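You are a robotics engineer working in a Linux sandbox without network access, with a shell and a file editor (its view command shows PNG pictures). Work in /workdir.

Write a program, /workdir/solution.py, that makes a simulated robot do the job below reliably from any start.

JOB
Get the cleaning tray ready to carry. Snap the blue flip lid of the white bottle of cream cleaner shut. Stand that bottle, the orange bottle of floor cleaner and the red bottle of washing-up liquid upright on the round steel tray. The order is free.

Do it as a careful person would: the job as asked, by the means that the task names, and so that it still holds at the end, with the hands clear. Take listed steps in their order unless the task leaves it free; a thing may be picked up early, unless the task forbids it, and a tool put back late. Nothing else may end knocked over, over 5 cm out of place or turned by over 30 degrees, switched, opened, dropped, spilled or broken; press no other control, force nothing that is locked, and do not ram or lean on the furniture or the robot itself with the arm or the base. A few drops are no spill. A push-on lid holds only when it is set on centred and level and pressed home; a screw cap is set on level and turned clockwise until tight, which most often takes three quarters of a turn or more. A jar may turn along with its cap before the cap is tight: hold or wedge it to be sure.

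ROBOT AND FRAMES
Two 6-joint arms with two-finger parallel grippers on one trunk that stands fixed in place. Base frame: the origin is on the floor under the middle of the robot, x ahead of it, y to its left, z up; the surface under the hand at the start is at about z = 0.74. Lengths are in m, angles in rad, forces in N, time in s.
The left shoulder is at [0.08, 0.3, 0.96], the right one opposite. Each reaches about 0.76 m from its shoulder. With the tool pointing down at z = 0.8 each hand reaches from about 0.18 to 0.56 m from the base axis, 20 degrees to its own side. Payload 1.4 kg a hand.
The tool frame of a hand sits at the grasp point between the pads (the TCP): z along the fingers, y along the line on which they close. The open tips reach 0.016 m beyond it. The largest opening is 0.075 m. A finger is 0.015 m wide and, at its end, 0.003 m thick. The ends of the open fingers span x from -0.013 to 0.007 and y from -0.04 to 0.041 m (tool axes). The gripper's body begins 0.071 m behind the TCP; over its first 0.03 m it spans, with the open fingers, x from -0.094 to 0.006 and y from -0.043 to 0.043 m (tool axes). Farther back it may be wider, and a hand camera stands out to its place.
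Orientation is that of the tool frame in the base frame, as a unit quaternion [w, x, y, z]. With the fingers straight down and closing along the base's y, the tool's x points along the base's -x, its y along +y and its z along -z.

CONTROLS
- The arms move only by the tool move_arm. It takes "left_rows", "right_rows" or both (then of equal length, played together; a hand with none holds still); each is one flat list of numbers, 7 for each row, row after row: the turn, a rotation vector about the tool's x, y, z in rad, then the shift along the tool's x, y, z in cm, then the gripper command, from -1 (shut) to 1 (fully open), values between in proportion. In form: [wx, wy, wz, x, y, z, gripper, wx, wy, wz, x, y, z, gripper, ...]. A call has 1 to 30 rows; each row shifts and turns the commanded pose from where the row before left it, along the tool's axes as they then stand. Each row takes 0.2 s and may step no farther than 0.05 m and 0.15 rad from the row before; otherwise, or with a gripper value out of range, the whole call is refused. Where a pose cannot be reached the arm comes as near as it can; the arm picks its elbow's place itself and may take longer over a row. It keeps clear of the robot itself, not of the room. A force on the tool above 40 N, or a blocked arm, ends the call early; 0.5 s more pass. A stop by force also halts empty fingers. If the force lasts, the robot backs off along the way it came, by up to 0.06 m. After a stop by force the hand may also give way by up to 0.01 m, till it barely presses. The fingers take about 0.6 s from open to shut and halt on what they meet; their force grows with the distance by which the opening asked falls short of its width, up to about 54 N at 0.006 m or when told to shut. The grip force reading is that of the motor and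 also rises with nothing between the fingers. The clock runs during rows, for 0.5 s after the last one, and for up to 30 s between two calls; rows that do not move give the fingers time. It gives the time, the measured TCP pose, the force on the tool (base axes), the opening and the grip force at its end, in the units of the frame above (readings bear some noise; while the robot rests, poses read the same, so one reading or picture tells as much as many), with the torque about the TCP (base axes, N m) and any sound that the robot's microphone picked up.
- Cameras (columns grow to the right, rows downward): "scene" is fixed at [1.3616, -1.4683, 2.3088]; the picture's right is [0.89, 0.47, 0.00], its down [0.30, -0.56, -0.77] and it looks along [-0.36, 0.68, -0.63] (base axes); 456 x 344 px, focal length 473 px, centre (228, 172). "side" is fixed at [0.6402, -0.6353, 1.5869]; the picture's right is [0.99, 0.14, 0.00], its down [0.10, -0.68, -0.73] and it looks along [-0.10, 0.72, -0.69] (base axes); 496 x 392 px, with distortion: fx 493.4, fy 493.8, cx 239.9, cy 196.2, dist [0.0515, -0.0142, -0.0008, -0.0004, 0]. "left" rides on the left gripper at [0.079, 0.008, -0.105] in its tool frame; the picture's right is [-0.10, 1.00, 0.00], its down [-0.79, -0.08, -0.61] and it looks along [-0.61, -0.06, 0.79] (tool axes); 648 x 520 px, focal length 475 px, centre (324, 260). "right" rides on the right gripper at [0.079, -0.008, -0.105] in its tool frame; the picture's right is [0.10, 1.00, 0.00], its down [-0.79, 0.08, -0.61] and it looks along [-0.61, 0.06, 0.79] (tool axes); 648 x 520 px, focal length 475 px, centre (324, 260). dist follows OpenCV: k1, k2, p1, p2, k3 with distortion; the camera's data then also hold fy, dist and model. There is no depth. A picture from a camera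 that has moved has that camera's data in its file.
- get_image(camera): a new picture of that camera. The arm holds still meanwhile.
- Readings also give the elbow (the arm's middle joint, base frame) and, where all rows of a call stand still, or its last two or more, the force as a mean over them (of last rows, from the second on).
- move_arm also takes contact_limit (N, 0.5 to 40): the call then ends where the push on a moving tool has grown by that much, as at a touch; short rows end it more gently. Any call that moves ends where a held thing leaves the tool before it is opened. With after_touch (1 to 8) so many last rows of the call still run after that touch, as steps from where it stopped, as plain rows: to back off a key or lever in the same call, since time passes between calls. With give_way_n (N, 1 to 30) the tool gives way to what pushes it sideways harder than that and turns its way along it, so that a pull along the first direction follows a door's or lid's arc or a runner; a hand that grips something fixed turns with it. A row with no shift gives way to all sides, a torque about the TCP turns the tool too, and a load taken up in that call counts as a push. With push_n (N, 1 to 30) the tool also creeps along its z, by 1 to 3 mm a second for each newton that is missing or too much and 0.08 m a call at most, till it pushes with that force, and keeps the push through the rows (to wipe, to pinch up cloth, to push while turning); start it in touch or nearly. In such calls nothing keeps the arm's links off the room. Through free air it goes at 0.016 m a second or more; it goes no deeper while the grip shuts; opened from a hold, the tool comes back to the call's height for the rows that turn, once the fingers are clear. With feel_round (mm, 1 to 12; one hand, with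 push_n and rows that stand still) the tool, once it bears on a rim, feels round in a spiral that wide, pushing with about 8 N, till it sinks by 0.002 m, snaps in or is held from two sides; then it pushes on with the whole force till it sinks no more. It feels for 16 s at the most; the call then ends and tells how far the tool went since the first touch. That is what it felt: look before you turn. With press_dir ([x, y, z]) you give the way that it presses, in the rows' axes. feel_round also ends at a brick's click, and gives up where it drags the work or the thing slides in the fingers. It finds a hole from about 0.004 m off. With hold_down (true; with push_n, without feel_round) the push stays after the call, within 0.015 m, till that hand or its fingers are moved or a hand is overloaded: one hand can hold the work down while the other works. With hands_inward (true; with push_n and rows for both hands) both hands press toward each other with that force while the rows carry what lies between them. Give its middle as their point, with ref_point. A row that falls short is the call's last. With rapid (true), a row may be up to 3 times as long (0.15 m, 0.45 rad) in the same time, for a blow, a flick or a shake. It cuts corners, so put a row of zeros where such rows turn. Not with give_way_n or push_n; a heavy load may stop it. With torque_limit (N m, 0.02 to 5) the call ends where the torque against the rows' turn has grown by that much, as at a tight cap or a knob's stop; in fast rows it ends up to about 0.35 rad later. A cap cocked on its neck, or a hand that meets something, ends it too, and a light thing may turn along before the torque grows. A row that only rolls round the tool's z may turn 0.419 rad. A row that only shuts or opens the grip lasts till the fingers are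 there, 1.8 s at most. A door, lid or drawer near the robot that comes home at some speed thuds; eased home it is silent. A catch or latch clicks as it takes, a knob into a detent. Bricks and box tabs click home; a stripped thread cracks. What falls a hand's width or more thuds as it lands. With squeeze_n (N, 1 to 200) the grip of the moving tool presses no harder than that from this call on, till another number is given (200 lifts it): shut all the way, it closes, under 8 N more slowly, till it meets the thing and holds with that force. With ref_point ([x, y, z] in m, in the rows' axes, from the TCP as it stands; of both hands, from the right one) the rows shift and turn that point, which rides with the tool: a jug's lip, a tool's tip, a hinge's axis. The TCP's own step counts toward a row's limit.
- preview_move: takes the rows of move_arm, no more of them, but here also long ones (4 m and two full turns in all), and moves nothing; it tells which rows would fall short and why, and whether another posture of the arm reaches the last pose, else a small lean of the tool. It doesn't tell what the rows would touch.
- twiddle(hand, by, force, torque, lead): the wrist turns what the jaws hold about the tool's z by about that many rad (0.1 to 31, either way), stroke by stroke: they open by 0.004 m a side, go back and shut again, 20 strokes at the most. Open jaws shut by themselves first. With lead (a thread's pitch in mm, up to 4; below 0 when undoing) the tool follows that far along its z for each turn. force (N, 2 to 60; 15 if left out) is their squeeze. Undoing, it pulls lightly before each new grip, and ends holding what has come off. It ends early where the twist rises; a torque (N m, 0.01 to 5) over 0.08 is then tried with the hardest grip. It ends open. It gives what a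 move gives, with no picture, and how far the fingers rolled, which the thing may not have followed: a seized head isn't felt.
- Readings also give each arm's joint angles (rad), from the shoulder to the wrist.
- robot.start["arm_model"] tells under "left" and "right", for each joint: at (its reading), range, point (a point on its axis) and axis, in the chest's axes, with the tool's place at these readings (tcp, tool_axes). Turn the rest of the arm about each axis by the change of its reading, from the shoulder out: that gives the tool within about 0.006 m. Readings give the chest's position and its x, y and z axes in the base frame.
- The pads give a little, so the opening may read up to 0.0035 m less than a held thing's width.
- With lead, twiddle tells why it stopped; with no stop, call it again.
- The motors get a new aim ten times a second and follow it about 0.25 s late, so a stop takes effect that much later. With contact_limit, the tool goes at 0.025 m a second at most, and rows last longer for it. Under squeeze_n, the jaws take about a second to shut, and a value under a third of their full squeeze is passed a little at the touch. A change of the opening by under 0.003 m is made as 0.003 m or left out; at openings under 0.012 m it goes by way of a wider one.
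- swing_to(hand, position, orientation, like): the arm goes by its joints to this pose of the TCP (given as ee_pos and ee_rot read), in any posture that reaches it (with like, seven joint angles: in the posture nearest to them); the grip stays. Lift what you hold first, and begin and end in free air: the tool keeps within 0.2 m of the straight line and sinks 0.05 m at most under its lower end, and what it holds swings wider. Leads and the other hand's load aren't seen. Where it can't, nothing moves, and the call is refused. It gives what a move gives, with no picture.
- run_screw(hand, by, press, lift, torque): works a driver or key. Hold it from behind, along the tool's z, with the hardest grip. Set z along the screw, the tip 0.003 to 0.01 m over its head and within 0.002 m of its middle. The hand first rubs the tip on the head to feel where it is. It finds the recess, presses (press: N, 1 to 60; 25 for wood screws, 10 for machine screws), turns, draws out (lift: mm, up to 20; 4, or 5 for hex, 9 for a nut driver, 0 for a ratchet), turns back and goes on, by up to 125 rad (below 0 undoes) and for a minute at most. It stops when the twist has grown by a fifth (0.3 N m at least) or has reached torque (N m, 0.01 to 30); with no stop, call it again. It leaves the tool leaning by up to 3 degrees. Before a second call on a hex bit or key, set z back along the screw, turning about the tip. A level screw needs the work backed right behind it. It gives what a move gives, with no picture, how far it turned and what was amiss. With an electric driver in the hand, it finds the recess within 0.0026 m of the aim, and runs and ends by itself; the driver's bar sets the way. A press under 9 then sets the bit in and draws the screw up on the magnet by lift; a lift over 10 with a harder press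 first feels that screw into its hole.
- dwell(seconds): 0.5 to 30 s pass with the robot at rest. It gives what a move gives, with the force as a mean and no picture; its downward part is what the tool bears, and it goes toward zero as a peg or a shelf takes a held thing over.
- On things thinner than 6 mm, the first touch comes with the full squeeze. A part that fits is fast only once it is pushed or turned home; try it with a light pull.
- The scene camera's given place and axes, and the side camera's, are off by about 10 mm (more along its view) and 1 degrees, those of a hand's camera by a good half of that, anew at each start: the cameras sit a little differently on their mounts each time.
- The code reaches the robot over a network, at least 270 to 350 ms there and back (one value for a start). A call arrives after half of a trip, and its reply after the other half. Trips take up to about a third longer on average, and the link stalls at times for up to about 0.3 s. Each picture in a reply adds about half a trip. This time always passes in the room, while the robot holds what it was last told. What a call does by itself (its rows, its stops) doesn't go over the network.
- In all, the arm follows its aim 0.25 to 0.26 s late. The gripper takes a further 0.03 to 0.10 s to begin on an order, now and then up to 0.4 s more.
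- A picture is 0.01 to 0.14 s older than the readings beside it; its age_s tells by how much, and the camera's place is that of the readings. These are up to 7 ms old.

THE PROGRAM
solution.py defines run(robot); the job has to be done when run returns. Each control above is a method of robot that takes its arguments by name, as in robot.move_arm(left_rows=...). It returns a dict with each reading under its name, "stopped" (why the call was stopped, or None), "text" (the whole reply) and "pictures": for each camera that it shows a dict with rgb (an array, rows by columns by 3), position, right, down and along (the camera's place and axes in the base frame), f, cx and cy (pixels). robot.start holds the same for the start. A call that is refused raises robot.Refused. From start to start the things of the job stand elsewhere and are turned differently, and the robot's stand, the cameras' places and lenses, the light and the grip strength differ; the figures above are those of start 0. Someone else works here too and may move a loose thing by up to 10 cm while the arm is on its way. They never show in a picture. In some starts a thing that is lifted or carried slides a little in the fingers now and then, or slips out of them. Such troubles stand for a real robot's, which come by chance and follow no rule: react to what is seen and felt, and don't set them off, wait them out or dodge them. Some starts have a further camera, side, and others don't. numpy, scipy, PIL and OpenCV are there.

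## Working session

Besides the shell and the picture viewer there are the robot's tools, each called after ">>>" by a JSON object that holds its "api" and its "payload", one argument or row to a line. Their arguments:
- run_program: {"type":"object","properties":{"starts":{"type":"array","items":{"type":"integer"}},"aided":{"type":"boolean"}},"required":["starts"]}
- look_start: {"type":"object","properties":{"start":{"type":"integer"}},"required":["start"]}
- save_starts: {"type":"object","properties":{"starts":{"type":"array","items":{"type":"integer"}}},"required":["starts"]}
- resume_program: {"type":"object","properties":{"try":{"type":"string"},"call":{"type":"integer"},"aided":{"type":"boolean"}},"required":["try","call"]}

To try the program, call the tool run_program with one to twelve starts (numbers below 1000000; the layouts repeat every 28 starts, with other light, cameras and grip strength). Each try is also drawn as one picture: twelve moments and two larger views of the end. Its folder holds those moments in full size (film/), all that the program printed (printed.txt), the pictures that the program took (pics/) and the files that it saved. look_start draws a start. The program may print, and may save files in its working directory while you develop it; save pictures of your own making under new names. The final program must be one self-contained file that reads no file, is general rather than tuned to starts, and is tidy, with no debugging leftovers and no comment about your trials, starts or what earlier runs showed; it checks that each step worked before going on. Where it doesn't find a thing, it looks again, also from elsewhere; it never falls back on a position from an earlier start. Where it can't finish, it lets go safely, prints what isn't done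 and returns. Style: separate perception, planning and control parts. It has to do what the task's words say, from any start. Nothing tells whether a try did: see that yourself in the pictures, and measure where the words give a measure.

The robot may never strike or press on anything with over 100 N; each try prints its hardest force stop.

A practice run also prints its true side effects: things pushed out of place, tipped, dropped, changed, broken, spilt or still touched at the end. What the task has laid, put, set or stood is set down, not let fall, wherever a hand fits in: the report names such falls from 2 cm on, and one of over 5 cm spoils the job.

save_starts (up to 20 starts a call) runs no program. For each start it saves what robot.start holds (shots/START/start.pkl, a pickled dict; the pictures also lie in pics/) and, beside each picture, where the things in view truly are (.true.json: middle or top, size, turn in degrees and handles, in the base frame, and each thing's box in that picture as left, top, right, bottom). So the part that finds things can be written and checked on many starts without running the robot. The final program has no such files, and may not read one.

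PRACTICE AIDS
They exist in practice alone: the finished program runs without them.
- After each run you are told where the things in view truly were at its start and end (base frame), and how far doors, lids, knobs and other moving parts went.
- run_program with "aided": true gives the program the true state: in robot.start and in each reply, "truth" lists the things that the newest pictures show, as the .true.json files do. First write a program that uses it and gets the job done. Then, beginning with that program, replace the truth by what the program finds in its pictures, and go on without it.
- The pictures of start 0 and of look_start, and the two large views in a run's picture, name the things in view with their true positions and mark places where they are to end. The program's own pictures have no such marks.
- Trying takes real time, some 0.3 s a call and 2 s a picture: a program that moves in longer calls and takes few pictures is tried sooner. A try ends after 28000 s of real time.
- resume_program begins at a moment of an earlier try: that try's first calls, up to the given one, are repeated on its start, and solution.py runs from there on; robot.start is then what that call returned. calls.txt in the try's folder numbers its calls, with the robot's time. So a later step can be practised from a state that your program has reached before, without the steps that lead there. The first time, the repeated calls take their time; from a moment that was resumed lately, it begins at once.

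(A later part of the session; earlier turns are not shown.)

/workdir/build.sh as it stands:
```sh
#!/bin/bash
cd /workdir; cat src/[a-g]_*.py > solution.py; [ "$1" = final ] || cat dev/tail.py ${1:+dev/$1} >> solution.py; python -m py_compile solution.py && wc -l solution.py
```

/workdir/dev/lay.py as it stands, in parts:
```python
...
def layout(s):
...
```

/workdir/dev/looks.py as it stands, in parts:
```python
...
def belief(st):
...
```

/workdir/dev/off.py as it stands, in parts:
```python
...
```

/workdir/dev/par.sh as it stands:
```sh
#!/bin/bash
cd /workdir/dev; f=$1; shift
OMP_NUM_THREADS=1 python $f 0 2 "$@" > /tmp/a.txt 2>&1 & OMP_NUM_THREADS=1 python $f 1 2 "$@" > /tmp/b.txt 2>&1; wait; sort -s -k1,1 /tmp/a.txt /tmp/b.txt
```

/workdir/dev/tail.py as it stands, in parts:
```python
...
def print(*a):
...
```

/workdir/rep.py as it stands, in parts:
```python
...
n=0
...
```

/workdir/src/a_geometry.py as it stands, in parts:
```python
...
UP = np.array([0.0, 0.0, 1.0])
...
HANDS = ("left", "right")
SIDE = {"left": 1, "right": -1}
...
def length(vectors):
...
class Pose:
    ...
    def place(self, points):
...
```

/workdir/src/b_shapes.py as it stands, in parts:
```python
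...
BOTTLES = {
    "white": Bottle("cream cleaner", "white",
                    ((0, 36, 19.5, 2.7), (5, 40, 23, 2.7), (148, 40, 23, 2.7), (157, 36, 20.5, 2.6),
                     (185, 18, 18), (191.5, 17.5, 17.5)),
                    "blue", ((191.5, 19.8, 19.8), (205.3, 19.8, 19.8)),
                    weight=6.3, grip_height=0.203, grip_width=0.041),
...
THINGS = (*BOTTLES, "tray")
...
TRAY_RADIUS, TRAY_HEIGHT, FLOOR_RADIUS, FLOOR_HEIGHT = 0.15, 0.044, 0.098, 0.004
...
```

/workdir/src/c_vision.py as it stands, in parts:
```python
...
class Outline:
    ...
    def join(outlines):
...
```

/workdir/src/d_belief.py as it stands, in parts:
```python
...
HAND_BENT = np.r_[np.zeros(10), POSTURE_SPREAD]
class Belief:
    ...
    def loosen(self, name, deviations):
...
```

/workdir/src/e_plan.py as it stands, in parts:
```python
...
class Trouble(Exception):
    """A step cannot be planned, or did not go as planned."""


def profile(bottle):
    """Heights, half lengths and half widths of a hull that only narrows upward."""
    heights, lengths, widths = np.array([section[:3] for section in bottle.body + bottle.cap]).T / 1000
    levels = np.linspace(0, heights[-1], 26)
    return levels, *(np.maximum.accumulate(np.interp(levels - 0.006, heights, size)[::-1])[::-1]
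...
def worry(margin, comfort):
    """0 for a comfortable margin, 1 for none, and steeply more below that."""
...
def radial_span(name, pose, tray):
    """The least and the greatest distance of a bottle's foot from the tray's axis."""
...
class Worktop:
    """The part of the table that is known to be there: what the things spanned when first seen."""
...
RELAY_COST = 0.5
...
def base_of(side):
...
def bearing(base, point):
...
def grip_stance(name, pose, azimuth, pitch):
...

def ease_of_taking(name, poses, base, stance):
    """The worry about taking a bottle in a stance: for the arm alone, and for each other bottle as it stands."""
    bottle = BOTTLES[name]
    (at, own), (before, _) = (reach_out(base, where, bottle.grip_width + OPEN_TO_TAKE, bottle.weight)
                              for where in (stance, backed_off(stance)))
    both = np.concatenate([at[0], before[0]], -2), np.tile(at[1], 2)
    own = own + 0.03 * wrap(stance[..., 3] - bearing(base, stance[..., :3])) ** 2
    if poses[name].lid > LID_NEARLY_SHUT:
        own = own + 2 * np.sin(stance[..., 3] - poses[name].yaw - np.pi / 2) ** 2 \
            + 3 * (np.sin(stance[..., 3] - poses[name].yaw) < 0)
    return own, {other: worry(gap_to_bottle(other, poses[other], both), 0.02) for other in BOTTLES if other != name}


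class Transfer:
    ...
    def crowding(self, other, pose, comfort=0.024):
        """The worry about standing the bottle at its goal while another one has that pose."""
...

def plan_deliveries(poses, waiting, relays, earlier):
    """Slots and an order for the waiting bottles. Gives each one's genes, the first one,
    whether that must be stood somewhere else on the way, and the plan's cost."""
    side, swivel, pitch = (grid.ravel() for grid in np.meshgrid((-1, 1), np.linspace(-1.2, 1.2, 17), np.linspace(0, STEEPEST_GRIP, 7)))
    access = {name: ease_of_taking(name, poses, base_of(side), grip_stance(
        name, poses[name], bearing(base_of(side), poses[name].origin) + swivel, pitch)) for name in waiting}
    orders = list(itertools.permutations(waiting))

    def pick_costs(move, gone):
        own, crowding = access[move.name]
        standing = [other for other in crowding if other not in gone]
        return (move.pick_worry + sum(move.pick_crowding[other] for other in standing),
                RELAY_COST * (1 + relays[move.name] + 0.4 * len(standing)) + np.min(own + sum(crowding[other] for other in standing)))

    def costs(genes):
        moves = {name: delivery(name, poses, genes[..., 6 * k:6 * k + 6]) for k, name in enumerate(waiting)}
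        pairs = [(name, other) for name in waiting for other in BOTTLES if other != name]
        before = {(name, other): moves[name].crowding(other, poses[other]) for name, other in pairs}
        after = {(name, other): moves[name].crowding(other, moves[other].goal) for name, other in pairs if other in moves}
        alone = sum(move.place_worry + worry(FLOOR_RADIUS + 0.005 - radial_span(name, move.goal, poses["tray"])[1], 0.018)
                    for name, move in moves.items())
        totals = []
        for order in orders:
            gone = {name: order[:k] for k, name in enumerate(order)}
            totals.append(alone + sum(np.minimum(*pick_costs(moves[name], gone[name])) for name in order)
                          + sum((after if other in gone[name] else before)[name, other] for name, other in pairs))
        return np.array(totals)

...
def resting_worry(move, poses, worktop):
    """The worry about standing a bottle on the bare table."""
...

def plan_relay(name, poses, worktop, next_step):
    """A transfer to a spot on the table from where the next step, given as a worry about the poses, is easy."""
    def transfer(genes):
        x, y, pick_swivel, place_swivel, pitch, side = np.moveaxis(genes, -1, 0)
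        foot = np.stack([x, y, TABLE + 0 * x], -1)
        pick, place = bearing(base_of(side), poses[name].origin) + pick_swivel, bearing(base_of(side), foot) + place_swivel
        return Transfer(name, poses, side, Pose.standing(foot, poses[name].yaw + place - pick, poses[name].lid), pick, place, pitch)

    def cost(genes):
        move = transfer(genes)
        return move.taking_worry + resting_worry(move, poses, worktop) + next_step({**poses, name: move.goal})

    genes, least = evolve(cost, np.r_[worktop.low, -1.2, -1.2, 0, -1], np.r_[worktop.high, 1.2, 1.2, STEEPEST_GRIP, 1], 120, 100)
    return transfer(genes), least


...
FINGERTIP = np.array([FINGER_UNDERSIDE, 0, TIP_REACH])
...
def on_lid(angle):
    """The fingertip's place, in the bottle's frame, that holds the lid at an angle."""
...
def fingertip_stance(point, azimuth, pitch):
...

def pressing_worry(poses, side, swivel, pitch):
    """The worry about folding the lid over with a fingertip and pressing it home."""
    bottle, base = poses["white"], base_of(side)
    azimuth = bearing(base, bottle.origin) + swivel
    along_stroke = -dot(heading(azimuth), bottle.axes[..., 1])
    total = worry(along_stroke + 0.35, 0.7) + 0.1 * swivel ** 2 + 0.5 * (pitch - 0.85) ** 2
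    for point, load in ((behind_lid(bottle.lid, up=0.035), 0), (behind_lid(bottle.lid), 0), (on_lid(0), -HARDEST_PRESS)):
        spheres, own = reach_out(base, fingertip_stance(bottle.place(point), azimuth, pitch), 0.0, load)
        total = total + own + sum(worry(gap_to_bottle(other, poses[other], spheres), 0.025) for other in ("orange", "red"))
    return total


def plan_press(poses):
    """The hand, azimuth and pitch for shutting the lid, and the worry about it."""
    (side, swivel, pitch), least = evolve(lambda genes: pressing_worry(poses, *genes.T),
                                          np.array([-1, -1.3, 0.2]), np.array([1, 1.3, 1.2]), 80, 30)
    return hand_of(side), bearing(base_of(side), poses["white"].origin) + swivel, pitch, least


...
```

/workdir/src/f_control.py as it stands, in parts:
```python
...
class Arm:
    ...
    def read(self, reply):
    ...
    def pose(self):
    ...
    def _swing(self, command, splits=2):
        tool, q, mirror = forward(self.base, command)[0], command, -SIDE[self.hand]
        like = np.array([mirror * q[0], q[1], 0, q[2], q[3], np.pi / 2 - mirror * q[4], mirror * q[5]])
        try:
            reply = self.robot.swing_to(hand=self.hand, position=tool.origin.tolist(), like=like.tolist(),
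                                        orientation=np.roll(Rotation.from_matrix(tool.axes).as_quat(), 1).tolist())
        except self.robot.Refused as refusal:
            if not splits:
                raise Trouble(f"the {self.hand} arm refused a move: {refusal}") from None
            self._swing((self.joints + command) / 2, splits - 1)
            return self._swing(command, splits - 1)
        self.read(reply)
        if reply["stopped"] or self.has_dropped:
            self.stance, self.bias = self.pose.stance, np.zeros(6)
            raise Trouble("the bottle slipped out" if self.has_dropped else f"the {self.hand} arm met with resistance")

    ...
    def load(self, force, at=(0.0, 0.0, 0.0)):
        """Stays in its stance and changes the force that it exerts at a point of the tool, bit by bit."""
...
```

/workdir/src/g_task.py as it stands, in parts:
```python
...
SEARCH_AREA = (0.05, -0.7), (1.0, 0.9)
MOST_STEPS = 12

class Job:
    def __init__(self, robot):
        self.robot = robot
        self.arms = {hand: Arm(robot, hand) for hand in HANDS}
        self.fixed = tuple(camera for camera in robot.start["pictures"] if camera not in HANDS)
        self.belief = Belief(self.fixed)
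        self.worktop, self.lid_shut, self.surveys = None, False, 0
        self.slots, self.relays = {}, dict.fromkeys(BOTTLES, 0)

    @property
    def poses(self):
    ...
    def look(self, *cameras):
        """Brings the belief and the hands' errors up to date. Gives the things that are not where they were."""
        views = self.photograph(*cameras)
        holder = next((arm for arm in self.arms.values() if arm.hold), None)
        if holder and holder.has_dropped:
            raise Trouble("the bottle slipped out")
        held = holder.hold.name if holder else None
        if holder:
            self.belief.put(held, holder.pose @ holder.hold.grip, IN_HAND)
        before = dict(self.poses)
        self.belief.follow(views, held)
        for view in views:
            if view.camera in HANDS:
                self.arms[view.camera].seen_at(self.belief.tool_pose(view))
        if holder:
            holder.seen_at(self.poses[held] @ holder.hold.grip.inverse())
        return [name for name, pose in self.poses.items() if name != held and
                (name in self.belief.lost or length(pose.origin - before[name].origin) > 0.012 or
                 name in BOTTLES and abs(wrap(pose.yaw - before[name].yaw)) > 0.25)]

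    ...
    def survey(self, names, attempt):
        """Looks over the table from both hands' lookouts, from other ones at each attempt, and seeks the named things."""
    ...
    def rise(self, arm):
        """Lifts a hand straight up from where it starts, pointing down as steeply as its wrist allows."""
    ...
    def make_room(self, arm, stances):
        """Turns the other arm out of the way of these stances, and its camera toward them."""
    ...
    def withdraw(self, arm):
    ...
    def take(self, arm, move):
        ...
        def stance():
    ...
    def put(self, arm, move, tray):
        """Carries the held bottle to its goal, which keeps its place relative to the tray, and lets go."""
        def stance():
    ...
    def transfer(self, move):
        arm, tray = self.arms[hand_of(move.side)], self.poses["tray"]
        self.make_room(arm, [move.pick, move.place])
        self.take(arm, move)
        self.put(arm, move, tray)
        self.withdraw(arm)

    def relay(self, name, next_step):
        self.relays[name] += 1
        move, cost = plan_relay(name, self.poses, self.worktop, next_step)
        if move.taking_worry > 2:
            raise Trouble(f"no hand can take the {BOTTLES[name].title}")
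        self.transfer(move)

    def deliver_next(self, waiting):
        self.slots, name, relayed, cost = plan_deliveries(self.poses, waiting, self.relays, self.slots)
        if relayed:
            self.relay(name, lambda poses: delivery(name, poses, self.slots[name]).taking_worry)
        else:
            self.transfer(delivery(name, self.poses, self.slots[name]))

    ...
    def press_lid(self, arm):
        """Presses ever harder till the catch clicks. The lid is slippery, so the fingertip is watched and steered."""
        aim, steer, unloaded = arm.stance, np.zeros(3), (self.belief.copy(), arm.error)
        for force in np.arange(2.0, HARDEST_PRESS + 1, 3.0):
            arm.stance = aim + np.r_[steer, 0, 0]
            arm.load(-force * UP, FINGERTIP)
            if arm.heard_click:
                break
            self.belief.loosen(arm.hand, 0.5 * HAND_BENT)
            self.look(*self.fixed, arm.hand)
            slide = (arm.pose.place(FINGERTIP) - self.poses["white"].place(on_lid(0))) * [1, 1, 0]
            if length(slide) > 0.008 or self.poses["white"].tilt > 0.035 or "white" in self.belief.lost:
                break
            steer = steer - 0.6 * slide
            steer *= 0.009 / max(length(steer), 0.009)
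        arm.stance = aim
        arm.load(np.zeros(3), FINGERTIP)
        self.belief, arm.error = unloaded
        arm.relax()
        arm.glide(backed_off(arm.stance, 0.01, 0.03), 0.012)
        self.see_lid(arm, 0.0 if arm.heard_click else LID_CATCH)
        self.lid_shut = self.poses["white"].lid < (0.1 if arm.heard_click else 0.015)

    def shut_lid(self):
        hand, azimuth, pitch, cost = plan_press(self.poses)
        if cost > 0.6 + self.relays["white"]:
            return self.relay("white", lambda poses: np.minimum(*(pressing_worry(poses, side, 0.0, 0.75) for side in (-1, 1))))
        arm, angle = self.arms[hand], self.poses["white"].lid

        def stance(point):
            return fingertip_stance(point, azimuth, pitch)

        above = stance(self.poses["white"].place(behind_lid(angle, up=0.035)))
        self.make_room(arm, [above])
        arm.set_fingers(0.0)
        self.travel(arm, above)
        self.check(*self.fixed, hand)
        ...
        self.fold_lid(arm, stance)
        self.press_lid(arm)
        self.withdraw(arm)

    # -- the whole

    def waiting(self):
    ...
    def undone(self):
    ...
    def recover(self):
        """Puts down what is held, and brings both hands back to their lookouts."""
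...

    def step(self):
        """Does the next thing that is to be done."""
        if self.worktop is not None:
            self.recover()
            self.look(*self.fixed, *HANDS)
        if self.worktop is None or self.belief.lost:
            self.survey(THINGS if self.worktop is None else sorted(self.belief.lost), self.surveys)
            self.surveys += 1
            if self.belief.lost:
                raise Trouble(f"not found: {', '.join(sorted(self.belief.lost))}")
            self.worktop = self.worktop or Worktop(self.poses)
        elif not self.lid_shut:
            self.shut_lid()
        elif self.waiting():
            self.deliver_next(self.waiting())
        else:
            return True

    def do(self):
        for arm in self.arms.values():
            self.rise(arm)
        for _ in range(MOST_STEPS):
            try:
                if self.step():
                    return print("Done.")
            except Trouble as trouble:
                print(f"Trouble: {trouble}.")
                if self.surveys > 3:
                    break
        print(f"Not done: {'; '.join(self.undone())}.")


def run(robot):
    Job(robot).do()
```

>>> {"api": "run_program", "payload": {
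  "starts": [24,20,14,19,16,26,27,3],
  "aided": true
}}

```text
start 24: the program ran to its end; ended at 170 s after 157 calls; force stops 0; side effects: none; picture: runs/030_start24/film.png
truly, at the start (base frame, m): cream cleaner flip lid middle [0.777, -0.272, 0.964], turned to 110.0 degrees (shut 0.0, open 150.0); cream cleaner middle [0.778, -0.242, 0.843], turned 178.0 degrees; round tray middle [0.798, 0.144, 0.763], turned 28.0 degrees; cleaner bottle middle [0.57, -0.105, 0.864], turned 84.0 degrees; washing-up liquid middle [0.383, 0.136, 0.852], turned 16.0 degrees; lid middle [0.57, -0.105, 0.979], turned 84.0 degrees
truly, at the end (base frame, m): cream cleaner flip lid middle [0.778, -0.241, 0.95], turned to -0.0 degrees (shut 0.0, open 150.0); cream cleaner middle [0.778, -0.242, 0.843], turned 178.0 degrees; round tray middle [0.798, 0.144, 0.763], turned 28.0 degrees; cleaner bottle middle [0.57, -0.105, 0.864], turned 84.0 degrees; washing-up liquid middle [0.383, 0.136, 0.852], turned 16.0 degrees; lid middle [0.57, -0.105, 0.979], turned 84.0 degrees
truly, parts that move: cream cleaner flip lid turns from 0 (shut) to 150 (open) degrees: 110 at the start, 0 to 110 on the way, -0 at the end
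calls 157 cpu 28

start 20: the program ran to its end; ended at 271 s after 238 calls; force stops 0; side effects: none; picture: runs/030_start20/film.png
truly, at the start (base frame, m): cream cleaner flip lid middle [0.662, -0.178, 0.964], turned to 110.0 degrees (shut 0.0, open 150.0); cream cleaner middle [0.632, -0.173, 0.843], turned -100.0 degrees; round tray middle [0.666, 0.223, 0.763], turned -27.0 degrees; cleaner bottle middle [0.482, -0.075, 0.864], turned -55.0 degrees; washing-up liquid middle [0.457, 0.085, 0.852], turned -25.0 degrees; lid middle [0.482, -0.075, 0.979], turned -55.0 degrees
truly, at the end (base frame, m): cream cleaner flip lid middle [0.584, -0.027, 0.95], turned to -0.0 degrees (shut 0.0, open 150.0); cream cleaner middle [0.584, -0.027, 0.843], turned -16.0 degrees; round tray middle [0.666, 0.223, 0.763], turned -27.0 degrees; cleaner bottle middle [0.482, -0.075, 0.864], turned -55.0 degrees; washing-up liquid middle [0.457, 0.085, 0.852], turned -25.0 degrees; lid middle [0.482, -0.075, 0.979], turned -55.0 degrees
truly, parts that move: cream cleaner flip lid turns from 0 (shut) to 150 (open) degrees: 110 at the start, -0 to 110.1 on the way, -0 at the end
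calls 238 cpu 39

start 14: the program ran to its end; ended at 189 s after 168 calls; force stops 0; side effects: none; picture: runs/030_start14/film.png
truly, at the start (base frame, m): cream cleaner flip lid middle [0.535, 0.047, 0.964], turned to 110.0 degrees (shut 0.0, open 150.0); cream cleaner middle [0.553, 0.023, 0.843], turned 36.0 degrees; round tray middle [0.691, 0.296, 0.763], turned 93.0 degrees; cleaner bottle middle [0.326, 0.121, 0.864], turned -2.0 degrees; washing-up liquid middle [0.177, 0.505, 0.852], turned 137.0 degrees; lid middle [0.326, 0.121, 0.979], turned -2.0 degrees
truly, at the end (base frame, m): cream cleaner flip lid middle [0.553, 0.022, 0.95], turned to -0.0 degrees (shut 0.0, open 150.0); cream cleaner middle [0.553, 0.023, 0.843], turned 36.0 degrees; round tray middle [0.691, 0.296, 0.763], turned 93.0 degrees; cleaner bottle middle [0.326, 0.121, 0.864], turned -2.0 degrees; washing-up liquid middle [0.177, 0.505, 0.852], turned 137.0 degrees; lid middle [0.326, 0.121, 0.979], turned -2.0 degrees
truly, parts that move: cream cleaner flip lid turns from 0 (shut) to 150 (open) degrees: 110 at the start, -0 to 110 on the way, -0 at the end
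calls 168 cpu 28

start 19: the program ran to its end; ended at 179 s after 169 calls; force stops 0; side effects: none; picture: runs/030_start19/film.png
truly, at the start (base frame, m): cream cleaner flip lid middle [0.521, -0.136, 0.964], turned to 110.0 degrees (shut 0.0, open 150.0); cream cleaner middle [0.491, -0.139, 0.843], turned -84.0 degrees; round tray middle [0.741, -0.042, 0.763], turned -63.0 degrees; cleaner bottle middle [0.464, 0.233, 0.864], turned 157.0 degrees; washing-up liquid middle [0.664, 0.298, 0.852], turned 25.0 degrees; lid middle [0.464, 0.233, 0.979], turned 157.0 degrees
truly, at the end (base frame, m): cream cleaner flip lid middle [0.491, -0.139, 0.95], turned to -0.0 degrees (shut 0.0, open 150.0); cream cleaner middle [0.491, -0.139, 0.843], turned -84.0 degrees; round tray middle [0.741, -0.042, 0.763], turned -63.0 degrees; cleaner bottle middle [0.464, 0.233, 0.864], turned 157.0 degrees; washing-up liquid middle [0.664, 0.298, 0.852], turned 25.0 degrees; lid middle [0.464, 0.233, 0.979], turned 157.0 degrees
truly, parts that move: cream cleaner flip lid turns from 0 (shut) to 150 (open) degrees: 110 at the start, -0 to 110 on the way, -0 at the end
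calls 169 cpu 31

start 16: the program ran to its end; ended at 183 s after 156 calls; force stops 0; side effects: none; picture: runs/030_start16/film.png
truly, at the start (base frame, m): cream cleaner flip lid middle [0.641, -0.187, 0.964], turned to 110.0 degrees (shut 0.0, open 150.0); cream cleaner middle [0.629, -0.158, 0.843], turned -158.0 degrees; round tray middle [0.79, 0.081, 0.763], turned -137.0 degrees; cleaner bottle middle [0.484, 0.068, 0.864], turned 73.0 degrees; washing-up liquid middle [0.473, 0.24, 0.852], turned -14.0 degrees; lid middle [0.484, 0.068, 0.979], turned 73.0 degrees
truly, at the end (base frame, m): cream cleaner flip lid middle [0.629, -0.158, 0.95], turned to -0.0 degrees (shut 0.0, open 150.0); cream cleaner middle [0.629, -0.158, 0.843], turned -158.0 degrees; round tray middle [0.79, 0.081, 0.763], turned -137.0 degrees; cleaner bottle middle [0.484, 0.068, 0.864], turned 73.0 degrees; washing-up liquid middle [0.473, 0.24, 0.852], turned -14.0 degrees; lid middle [0.484, 0.068, 0.979], turned 73.0 degrees
truly, parts that move: cream cleaner flip lid turns from 0 (shut) to 150 (open) degrees: 110 at the start, -0 to 110 on the way, -0 at the end
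calls 156 cpu 29

start 26: the program ran to its end; ended at 158 s after 138 calls; force stops 0; side effects: none; picture: runs/030_start26/film.png
truly, at the start (base frame, m): cream cleaner flip lid middle [0.451, 0.019, 0.964], turned to 110.0 degrees (shut 0.0, open 150.0); cream cleaner middle [0.463, 0.047, 0.843], turned 157.0 degrees; round tray middle [0.689, -0.173, 0.763], turned -2.0 degrees; cleaner bottle middle [0.565, 0.111, 0.864], turned 93.0 degrees; washing-up liquid middle [0.626, 0.256, 0.852], turned -82.0 degrees; lid middle [0.565, 0.111, 0.979], turned 93.0 degrees
truly, at the end (base frame, m): cream cleaner flip lid middle [0.463, 0.048, 0.95], turned to -0.0 degrees (shut 0.0, open 150.0); cream cleaner middle [0.463, 0.047, 0.843], turned 157.0 degrees; round tray middle [0.689, -0.173, 0.763], turned -2.0 degrees; cleaner bottle middle [0.565, 0.111, 0.864], turned 93.0 degrees; washing-up liquid middle [0.626, 0.256, 0.852], turned -82.0 degrees; lid middle [0.565, 0.111, 0.979], turned 93.0 degrees
truly, parts that move: cream cleaner flip lid turns from 0 (shut) to 150 (open) degrees: 110 at the start, -0 to 110 on the way, -0 at the end
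calls 138 cpu 29

start 27: the program ran to its end; ended at 176 s after 142 calls; force stops 0; side effects: none; picture: runs/030_start27/film.png
truly, at the start (base frame, m): cream cleaner flip lid middle [0.418, -0.304, 0.964], turned to 110.0 degrees (shut 0.0, open 150.0); cream cleaner middle [0.443, -0.321, 0.843], turned 56.0 degrees; round tray middle [0.794, -0.262, 0.763], turned -18.0 degrees; cleaner bottle middle [0.421, -0.153, 0.864], turned -15.0 degrees; washing-up liquid middle [0.583, 0.027, 0.852], turned -129.0 degrees; lid middle [0.421, -0.153, 0.979], turned -15.0 degrees
truly, at the end (base frame, m): cream cleaner flip lid middle [0.443, -0.321, 0.95], turned to -0.0 degrees (shut 0.0, open 150.0); cream cleaner middle [0.443, -0.321, 0.843], turned 56.0 degrees; round tray middle [0.794, -0.262, 0.763], turned -18.0 degrees; cleaner bottle middle [0.421, -0.153, 0.864], turned -15.0 degrees; washing-up liquid middle [0.583, 0.027, 0.852], turned -129.0 degrees; lid middle [0.421, -0.153, 0.979], turned -15.0 degrees
truly, parts that move: cream cleaner flip lid turns from 0 (shut) to 150 (open) degrees: 110 at the start, -0 to 110 on the way, -0 at the end
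calls 142 cpu 28

start 3: the program ran to its end; ended at 162 s after 139 calls; force stops 0; side effects: none; picture: runs/030_start3/film.png
truly, at the start (base frame, m): cream cleaner flip lid middle [0.54, 0.011, 0.964], turned to 110.0 degrees (shut 0.0, open 150.0); cream cleaner middle [0.532, 0.04, 0.843], turned -166.0 degrees; round tray middle [0.757, -0.26, 0.763], turned -58.0 degrees; cleaner bottle middle [0.581, 0.139, 0.864], turned -62.0 degrees; washing-up liquid middle [0.771, 0.192, 0.852], turned -72.0 degrees; lid middle [0.581, 0.139, 0.979], turned -62.0 degrees
truly, at the end (base frame, m): cream cleaner flip lid middle [0.532, 0.041, 0.95], turned to -0.0 degrees (shut 0.0, open 150.0); cream cleaner middle [0.532, 0.04, 0.843], turned -166.0 degrees; round tray middle [0.757, -0.26, 0.763], turned -58.0 degrees; cleaner bottle middle [0.581, 0.139, 0.864], turned -62.0 degrees; washing-up liquid middle [0.771, 0.192, 0.852], turned -72.0 degrees; lid middle [0.581, 0.139, 0.979], turned -62.0 degrees
truly, parts that move: cream cleaner flip lid turns from 0 (shut) to 150 (open) degrees: 110 at the start, -0 to 110 on the way, -0 at the end
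calls 139 cpu 27
```

```bash
cd /workdir && for k in 24 20 14 19 16 26 27 3; do echo -n "$k $(grep -c 'shut_lid' runs/030_start$k/log.txt) $(grep plan_press runs/030_start$k/log.txt | tail -1 | cut -c15-45): "; grep -o "tip \[[^]]*\]" runs/030_start$k/log.txt | sed 's/tip //; s/  */ /g' | tr '\n' ' '; grep -A1 click runs/030_start$k/log.txt | grep -o "load [0-9]*"; done
```

```text
24 1 ['right', 0.19, 0.28, 0.18] 0s: [ 2. -7.2 216.6] [ 2.3 -6.6 215.1] [ 0.9 -5.9 215.2] [ -2.4 -6.5 212.9] load 14
20 2 ['left', -1.1, 0.59, 0.06] 0s: [ -0.4 -7.7 219.5] [ 0.3 -7.3 218.1] [ -0.5 -7.1 219.3] [ 1. -7.4 218.7] load 14
14 1 ['left', -0.51, 0.85, 0.0] 0s: [ 0.1 -6.8 218.2] [ 0.6 -7.3 219.4] [ 0.7 -7.4 218.4] [ -0.2 -7.9 218.3] [ 0.1 -7.2 217.3] [ -0.6 -8.1 218. ] [ -0.4 -8.2 216.9] load 23
19 1 ['left', -1.53, 0.25, 0.3] 0s: [ -2.3 -9.4 215.9] [ -1.8 -10.1 216.6] [ -1.4 -8.8 215.7] [ -1.4 -7.2 214.6] [ 0.3 -5.7 214. ] load 17
16 1 ['right', 0.61, 0.69, 0.03] 0s: [ 1.8 -7.5 218.8] [ 2.8 -7.4 219. ] [ 4.3 -6.9 219.2] [ 2.4 -5.6 217.9] [ 0.2 -5.7 217.6] load 17
26 1 ['right', 0.71, 0.85, 0.0] 0s: [ -0.2 -7.4 218. ] [ -0.4 -7.5 218.2] [ 0.8 -7.8 217. ] 27 1 ['right', -0.05, 0.85, 0.0] 0s: [ 0.1 -8. 220.5] [ -0.5 -8. 220.1] [ -0.5 -7.7 219.8] [ -0.6 -8.1 219.4] load 14
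3 1 ['right', 0.62, 0.85, 0.0] 0s: [ 0.2 -7.7 218.4] [ 0.6 -7.2 218.2] [ 0.6 -7. 217.9] load 11
```

```bash
cd /workdir && python rep.py 030_start26 105 140 w | cut -c1-200; cat dev/t20.py; cat dev/t15.py | head -20
```

```text
  #106 look sdr | w s0.74/286 -5,-0,1 y1 L5/7 | off [1 1 0] h0.80
#106 t=125 load 0->2 gap 0.0 off [ 0.909  0.679 -0.445] F [-0.9, -1.5, 1.3]
  #111 look sdr | w s0.73/286 -5,-0,1 y1 L4/4 | off [ 0  0 -2] h0.80 tip [ -0.2  -7.4 218. ]
#111 t=129 load 2->5 gap 0.0 off [-0.497 -1.247 -1.6  ] F [1.6, 0.9, 2.2]
  #116 look sdr | w s0.74/284 -5,-0,1 y1 L3/4 | off [ 0 -1 -1] h0.80 tip [ -0.4  -7.5 218.2]
#116 t=134 load 5->8 gap 0.0 off [-0.37  -2.247 -1.334] F [-1.0, -0.7, 4.7]
   #118 !! ['heard: click']
  #121 look sdr | w s0.75/280 -5,-1,1 y1 L1/0 | off [-2 -2 -2] h0.79 tip [  0.8  -7.8 217. ]
#121 t=138 load 8->11 gap 0.0 off [-2.299 -2.114 -2.491] F [-1.2, -1.9, 5.1]
#122 t=141 load 11->0 gap 0.0 off [-1.463  0.005 -4.527] F [-4.2, -4.4, 7.3]
  #133 look sdr | w s0.77/281 -5,-1,0 y1 L0/-0 | off [ 0  2 -3] h0.81
#133 t=150 withdraw
calls 138 cpu 29
"""kinematic dry run of the whole job on true layouts"""
from off import *
from t15 import poses_of
import time
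S=core('a_geometry b_shapes c_vision d_belief e_plan f_control g_task')
np.set_printoptions(precision=2,suppress=True,linewidth=200)
class A(S.Arm):
    def __init__(s,hand): s.hand=hand;s.base=S.BASE[hand];s.hold=None;s.gap=.075;s.miss=0;s.stance=S.lookout(hand,.6);s.force=np.zeros(3);s.force_at=np.zeros(3);s.n=0
    def hop(s,st,free=True): s.stance=st;s.n+=1;s.heard_click=True
    pose=property(lambda s:S.Pose.of_stance(s.stance))
    joints=property(lambda s:S.inverse(s.base,s.pose)[0])
    def set_fingers(s,g): s.gap=g if g else (S.BOTTLES[s.want].grip_width if s.want else 0)
class J(S.Job):
    def __init__(s,P):
        s.arms={h:A(h) for h in S.HANDS};s.fixed=();s.belief=S.Belief(());s.belief.poses=P;s.worktop=S.Worktop(P);s.log=[]
        s.slots,s.relays={},dict.fromkeys(S.BOTTLES,0);s.lid_shut=False;s.surveys=0
        for a in s.arms.values():a.want=None
    def rise(s,a):pass
    def survey(s,*a):pass
    def look(s,*c):
        for a in s.arms.values():
            if a.hold:s.poses[a.hold.name]=a.pose@a.hold.grip
        return []
    def take(s,arm,m):
        arm.want=m.name;s.log.append(f'\n   {m.name} {arm.hand} {"relay" if m.goal.origin[2]<.742 else ""} w{m.taking_worry:.2f}/{m.place_worry:.2f}');super().take(arm,m);arm.want=None
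    def way(s,arm,goal):
        W=S.Way(arm.hand,arm.gap,s.poses,s.arms[S.OTHER[arm.hand]].stance,s.worktop,arm.hold and arm.hold.name);t=time.time();st=W.plan(arm.stance,goal)
        full=np.vstack([arm.stance,st]);fine=np.vstack([np.linspace(a,b,5) for a,b in zip(full,full[1:])]);_,cl,sr=W._survey(fine)
        el=S.inverse(arm.base,S.Pose.of_stance(st))[0][:,2].min()
        s.worst.append((cl.min()*1000,sr.max(),el if arm.hold else 9,(st[:,2].max()-.74-S.BOTTLES[arm.hold.name].grip_height)*1000 if arm.hold else 0))
        s.log.append(f"[{'H' if arm.hold else ''}{len(st)} c{cl.min()*1000:.0f} s{sr.max():.1f}"+(f" e{el:.2f} z{s.worst[-1][3]:.0f}" if arm.hold else '')+']');return st
if __name__=='__main__':
  for k in eval(sys.argv[3])[int(sys.argv[1])::int(sys.argv[2])]:
    P={n:S.Pose(p.origin,p.axes,S.LID_AJAR*(n=='white')) for n,p in poses_of(k%28).items()}
    j=J(P);j.worst=[];t=time.time();msgs=[];S.print=lambda *a:msgs.append(a[0]);j.do();w=np.array(j.worst)
    print(f'{k:03d}',msgs,f'relays {sum(j.relays.values())} clear {w[:,0].min():.0f} strain {w[:,1].max():.2f} elbow {w[:,2].min():.2f} lift {w[:,3].max():.0f} hops {sum(a.n for a in j.arms.values())} {time.time()-t:.0f}s',*(j.log if len(sys.argv)>4 else []),flush=True)
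from off import *
from lay import layout
import time
S=core('a_geometry b_shapes c_vision d_belief e_plan')
def poses_of(s):
    L=layout(s);return {v:S.Pose.standing([*L[k]['centre'][:2],.74],np.radians(L[k]['yaw'])) for k,v in NAMES.items() if v!='lid'}
if __name__=='__main__':
  for s in range(28)[int(sys.argv[1])::int(sys.argv[2])]:
    P=poses_of(s);row=f'{s:02d}'
    for S.SIZE,S.ROUNDS in eval(sys.argv[3]):
        t0=time.time();plan,first,rel,c=S.plan_deliveries(P,list(S.BOTTLES),dict.fromkeys(S.BOTTLES,0),{});row+=f' | {c:.2f} {first[0]}{"*" if rel else " "} {time.time()-t0:.0f}s'
    M={n:S.delivery(n,P,g) for n,g in plan.items()}
    row+=' gaps '+str([int(1000*S.gap_to_bottle(a,M[a].goal,M[b].footprint)) for a,b in S.itertools.combinations(M,2)])+' wall '+str([int(98-1000*S.radial_span(n,m.goal,P['tray'])[1]) for n,m in M.items()])
    row+=' '+' '.join(f"{n[0]}:{S.hand_of(m.side)[0]} p{np.degrees(m.pick[4]):.0f} pk{m.pick_worry:.1f} pl{m.place_worry:.2f}" for n,m in M.items())
    print(row,flush=True)
```

```bash
cd /workdir && python - <<'EOF'
p='src/e_plan.py';s=open(p).read()
s=s.replace('''def ease_of_taking(name''','''def distrust(failures, side, stance):
    """The worry about a stance that resembles ones in which a step has gone wrong."""
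    return sum(0.25 * (side * SIDE[hand] > 0) * np.exp(-length((stance - failed) / [0.05, 0.05, 0.05, 0.3, 0.25]) ** 2)
               for hand, failed in failures)


def ease_of_taking(name''')
s=s.replace('''def plan_deliveries(poses, waiting, relays, earlier):''','''def plan_deliveries(poses, waiting, relays, failures, earlier):''')
s=s.replace('''    access = {name: ease_of_taking(name, poses, base_of(side), grip_stance(
        name, poses[name], bearing(base_of(side), poses[name].origin) + swivel, pitch)) for name in waiting}
''','''    grips = {name: grip_stance(name, poses[name], bearing(base_of(side), poses[name].origin) + swivel, pitch)
             for name in waiting}
    access = {name: ease_of_taking(name, poses, base_of(side), grips[name]) for name in waiting}
''')
s=s.replace('''        return (move.pick_worry + sum(move.pick_crowding[other] for other in standing),
                RELAY_COST * (1 + relays[move.name] + 0.4 * len(standing)) + np.min(own + sum(crowding[other] for other in standing)))
''','''        direct = move.pick_worry + distrust(failures, move.side, move.pick) + sum(move.pick_crowding[other] for other in standing)
        easiest = np.min(own + distrust(failures, side, grips[move.name]) + sum(crowding[other] for other in standing))
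        return direct, easiest + RELAY_COST * (1 + relays[move.name] + 0.4 * len(standing))
''')
s=s.replace('''        alone = sum(move.place_worry + worry(FLOOR_RADIUS + 0.005 - radial_span(name, move.goal, poses["tray"])[1], 0.018)
''','''        alone = sum(move.place_worry + distrust(failures, move.side, move.place)
                    + worry(FLOOR_RADIUS + 0.005 - radial_span(name, move.goal, poses["tray"])[1], 0.018)
''')
s=s.replace("def plan_relay(name, poses, worktop, next_step):","def plan_relay(name, poses, worktop, failures, next_step):")
s=s.replace('''        return move.taking_worry + resting_worry(move, poses, worktop) + next_step({**poses, name: move.goal})
''','''        return (move.taking_worry + resting_worry(move, poses, worktop) + next_step({**poses, name: move.goal})
                + distrust(failures, move.side, move.pick) + distrust(failures, move.side, move.place))
''')
s=s.replace("def pressing_worry(poses, side, swivel, pitch):","def pressing_worry(poses, failures, side, swivel, pitch):")
s=s.replace('''    total = worry(along_stroke + 0.35, 0.7) + 0.1 * swivel ** 2 + 0.5 * (pitch - 0.85) ** 2
''','''    total = (worry(along_stroke + 0.35, 0.7) + 0.1 * swivel ** 2 + 0.5 * (pitch - 0.85) ** 2
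             + distrust(failures, side, fingertip_stance(bottle.place(on_lid(0)), azimuth, pitch)))
''')
s=s.replace("def plan_press(poses):","def plan_press(poses, failures):").replace("pressing_worry(poses, *genes.T)","pressing_worry(poses, failures, *genes.T)")
s=s.replace('''    """A step cannot be planned, or did not go as planned."""
''','''    """A step cannot be planned, or did not go as planned."""


class Slip(Trouble):
    def __init__(self):
        super().__init__("the bottle slipped out")
''')
open(p,'w').write(s)

p='src/f_control.py';s=open(p).read()
s=s.replace('''raise Trouble("the bottle slipped out" if self.has_dropped else f"the {self.hand} arm met with resistance")''','''raise Slip() if self.has_dropped else Trouble(f"the {self.hand} arm met with resistance")''')
open(p,'w').write(s)

p='src/g_task.py';s=open(p).read()
s=s.replace('raise Trouble("the bottle slipped out")','raise Slip()')
s=s.replace("MOST_STEPS = 12","MOST_STEPS, MOST_SURVEYS = 20, 5")
s=s.replace('''        self.slots, self.relays = {}, dict.fromkeys(BOTTLES, 0)
''','''        self.slots, self.relays = {}, dict.fromkeys(BOTTLES, 0)
        self.attempt, self.failures = None, []   # a hand with the stance that it aims at; those that went wrong
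''')
s=s.replace('''        self.make_room(arm, [move.pick, move.place])
        self.take(arm, move)
        self.put(arm, move, tray)
''','''        self.attempt = arm.hand, move.pick
        self.make_room(arm, [move.pick, move.place])
        self.take(arm, move)
        self.attempt = arm.hand, move.place
        self.put(arm, move, tray)
''')
s=s.replace("plan_relay(name, self.poses, self.worktop, next_step)","plan_relay(name, self.poses, self.worktop, self.failures, next_step)")
s=s.replace("plan_deliveries(self.poses, waiting, self.relays, self.slots)","plan_deliveries(self.poses, waiting, self.relays, self.failures, self.slots)")
s=s.replace("plan_press(self.poses)","plan_press(self.poses, self.failures)").replace("pressing_worry(poses, side, 0.0, 0.75)","pressing_worry(poses, (), side, 0.0, 0.75)")
s=s.replace('''        self.make_room(arm, [above])
''','''        self.attempt = hand, stance(self.poses["white"].place(on_lid(0)))
        self.make_room(arm, [above])
''')
s=s.replace('''        self.press_lid(arm)
        self.withdraw(arm)
''','''        self.press_lid(arm)
        if not self.lid_shut:
            raise Trouble("the lid did not snap shut")
        self.withdraw(arm)
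''')
s=s.replace('''            arm.load(-force * UP, FINGERTIP)
            if arm.heard_click:
                break
            self.belief.loosen(arm.hand, 0.5 * HAND_BENT)
            self.look(*self.fixed, arm.hand)
            slide = (arm.pose.place(FINGERTIP) - self.poses["white"].place(on_lid(0))) * [1, 1, 0]
            if length(slide) > 0.008 or self.poses["white"].tilt > 0.035 or "white" in self.belief.lost:
                break
''','''            arm.load(-force * UP, FINGERTIP)
            if not arm.heard_click:
                self.belief.loosen(arm.hand, 0.5 * HAND_BENT)
                self.look(*self.fixed, arm.hand)
            slide = (arm.pose.place(FINGERTIP) - self.poses["white"].place(on_lid(0))) * [1, 1, 0]
            if arm.heard_click or length(slide) > 0.008 or self.poses["white"].tilt > 0.035 or self.belief.lost:
                break
''')
a=s.index("    def step(self):")
s=s[:a]+'''    def step(self):
        """Does the next thing that is to be done. Tells whether there was any."""
        self.attempt = None
        if self.worktop is not None:
            self.recover()
            self.look(*self.fixed, *HANDS)
        if self.worktop is None or self.belief.lost:
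            if self.surveys == MOST_SURVEYS:
                return False
            self.surveys += 1
            self.survey(THINGS if self.worktop is None else sorted(self.belief.lost), self.surveys - 1)
            if self.belief.lost:
                raise Trouble(f"not found: {', '.join(sorted(self.belief.lost))}")
            self.worktop = self.worktop or Worktop(self.poses)
        elif not self.lid_shut:
            self.shut_lid()
        elif self.waiting():
            self.deliver_next(self.waiting())
        else:
            return False
        return True

    def do(self):
        for arm in self.arms.values():
            self.rise(arm)
        for remaining in range(MOST_STEPS + 2)[::-1]:
            try:
                if not (self.step() if remaining >= 2 else self.worktop and self.recover()):
                    break
            except Trouble as trouble:
                print(f"Trouble: {trouble}.")
                if self.attempt and not isinstance(trouble, Slip):
                    self.failures.append(self.attempt)
        print(f"Not done: {'; '.join(self.undone())}." if self.undone() else "Done.")


def run(robot):
    Job(robot).do()
'''
open(p,'w').write(s)
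p='dev/t20.py';s=open(p).read()
s=s.replace("s.surveys=0","s.surveys=0;s.failures=[]").replace("s.n=0\n","s.n=0;s.error=None\n",1)
open(p,'w').write(s)
EOF
./build.sh; cd dev; ./par.sh t20.py 'range(28)'
```

```text
1783 solution.py
000 ['Done.'] relays 0 clear 18 strain 0.38 elbow 1.01 lift 66 hops 150 15s
001 ['Done.'] relays 1 clear 12 strain 0.38 elbow 0.65 lift 66 hops 190 20s
002 ['Done.'] relays 0 clear 11 strain 0.38 elbow 0.63 lift 66 hops 159 15s
003 ['Done.'] relays 1 clear 17 strain 0.38 elbow 0.82 lift 66 hops 192 19s
004 ['Done.'] relays 0 clear 17 strain 0.38 elbow 0.97 lift 66 hops 145 15s
005 ['Done.'] relays 0 clear 12 strain 0.38 elbow 0.72 lift 66 hops 151 15s
006 ['Done.'] relays 1 clear 17 strain 0.38 elbow 0.91 lift 66 hops 184 19s
007 ['Done.'] relays 1 clear 12 strain 0.38 elbow 0.67 lift 66 hops 185 19s
008 ['Done.'] relays 0 clear 17 strain 0.38 elbow 0.81 lift 66 hops 157 15s
009 ['Done.'] relays 0 clear 17 strain 0.38 elbow 0.81 lift 66 hops 151 14s
010 ['Done.'] relays 0 clear 17 strain 0.38 elbow 0.91 lift 66 hops 150 15s
011 ['Done.'] relays 0 clear 9 strain 0.38 elbow 0.69 lift 66 hops 158 15s
012 ['Done.'] relays 1 clear 17 strain 0.38 elbow 0.83 lift 66 hops 191 19s
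013 ['Done.'] relays 0 clear 17 strain 0.38 elbow 1.05 lift 66 hops 148 15s
014 ['Done.'] relays 0 clear 16 strain 0.38 elbow 1.03 lift 66 hops 157 15s
015 ['Done.'] relays 0 clear 17 strain 0.38 elbow 0.90 lift 66 hops 153 15s
016 ['Done.'] relays 0 clear 14 strain 0.38 elbow 0.70 lift 66 hops 155 15s
017 ['Done.'] relays 0 clear 17 strain 0.38 elbow 0.75 lift 66 hops 161 15s
018 ['Done.'] relays 0 clear 11 strain 0.38 elbow 0.61 lift 66 hops 153 15s
019 ['Done.'] relays 0 clear 18 strain 0.38 elbow 0.80 lift 66 hops 154 15s
020 ['Done.'] relays 1 clear 17 strain 0.38 elbow 0.77 lift 66 hops 180 19s
021 ['Done.'] relays 1 clear 17 strain 0.52 elbow 0.89 lift 66 hops 190 19s
022 ['Done.'] relays 1 clear 9 strain 0.38 elbow 0.67 lift 66 hops 194 18s
023 ['Done.'] relays 0 clear 13 strain 0.38 elbow 0.64 lift 66 hops 155 15s
024 ['Done.'] relays 1 clear 15 strain 0.38 elbow 0.73 lift 66 hops 198 18s
025 ['Done.'] relays 1 clear 17 strain 0.38 elbow 0.82 lift 66 hops 186 18s
026 ['Done.'] relays 0 clear 18 strain 0.38 elbow 0.80 lift 66 hops 152 15s
027 ['Done.'] relays 0 clear 17 strain 0.38 elbow 0.79 lift 66 hops 157 15s
```

```bash
cd /workdir; ls; wc -l src/*.py solution.py; cat build.sh; ls runs | tail -30
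```

```text
__pycache__
build.sh
dev
last.sh
mont.py
old
pics
rep.py
runs
shots
solution.py
src
start0
tab.py
v
   150 src/a_geometry.py
   113 src/b_shapes.py
   322 src/c_vision.py
   256 src/d_belief.py
   429 src/e_plan.py
   100 src/f_control.py
   330 src/g_task.py
  1783 solution.py
  3483 total
#!/bin/bash
cd /workdir; cat src/[a-g]_*.py > solution.py; [ "$1" = final ] || cat dev/tail.py ${1:+dev/$1} >> solution.py; python -m py_compile solution.py && wc -l solution.py
026_start11
026_start2
026_start22
026_start5
027_start11
027_start2
027_start22
027_start5
028_start13
028_start14
028_start15
028_start16
028_start17
028_start18
028_start19
028_start20
028_start21
028_start23
028_start24
028_start25
029_start20
029_start24
030_start14
030_start16
030_start19
030_start20
030_start24
030_start26
030_start27
030_start3
```

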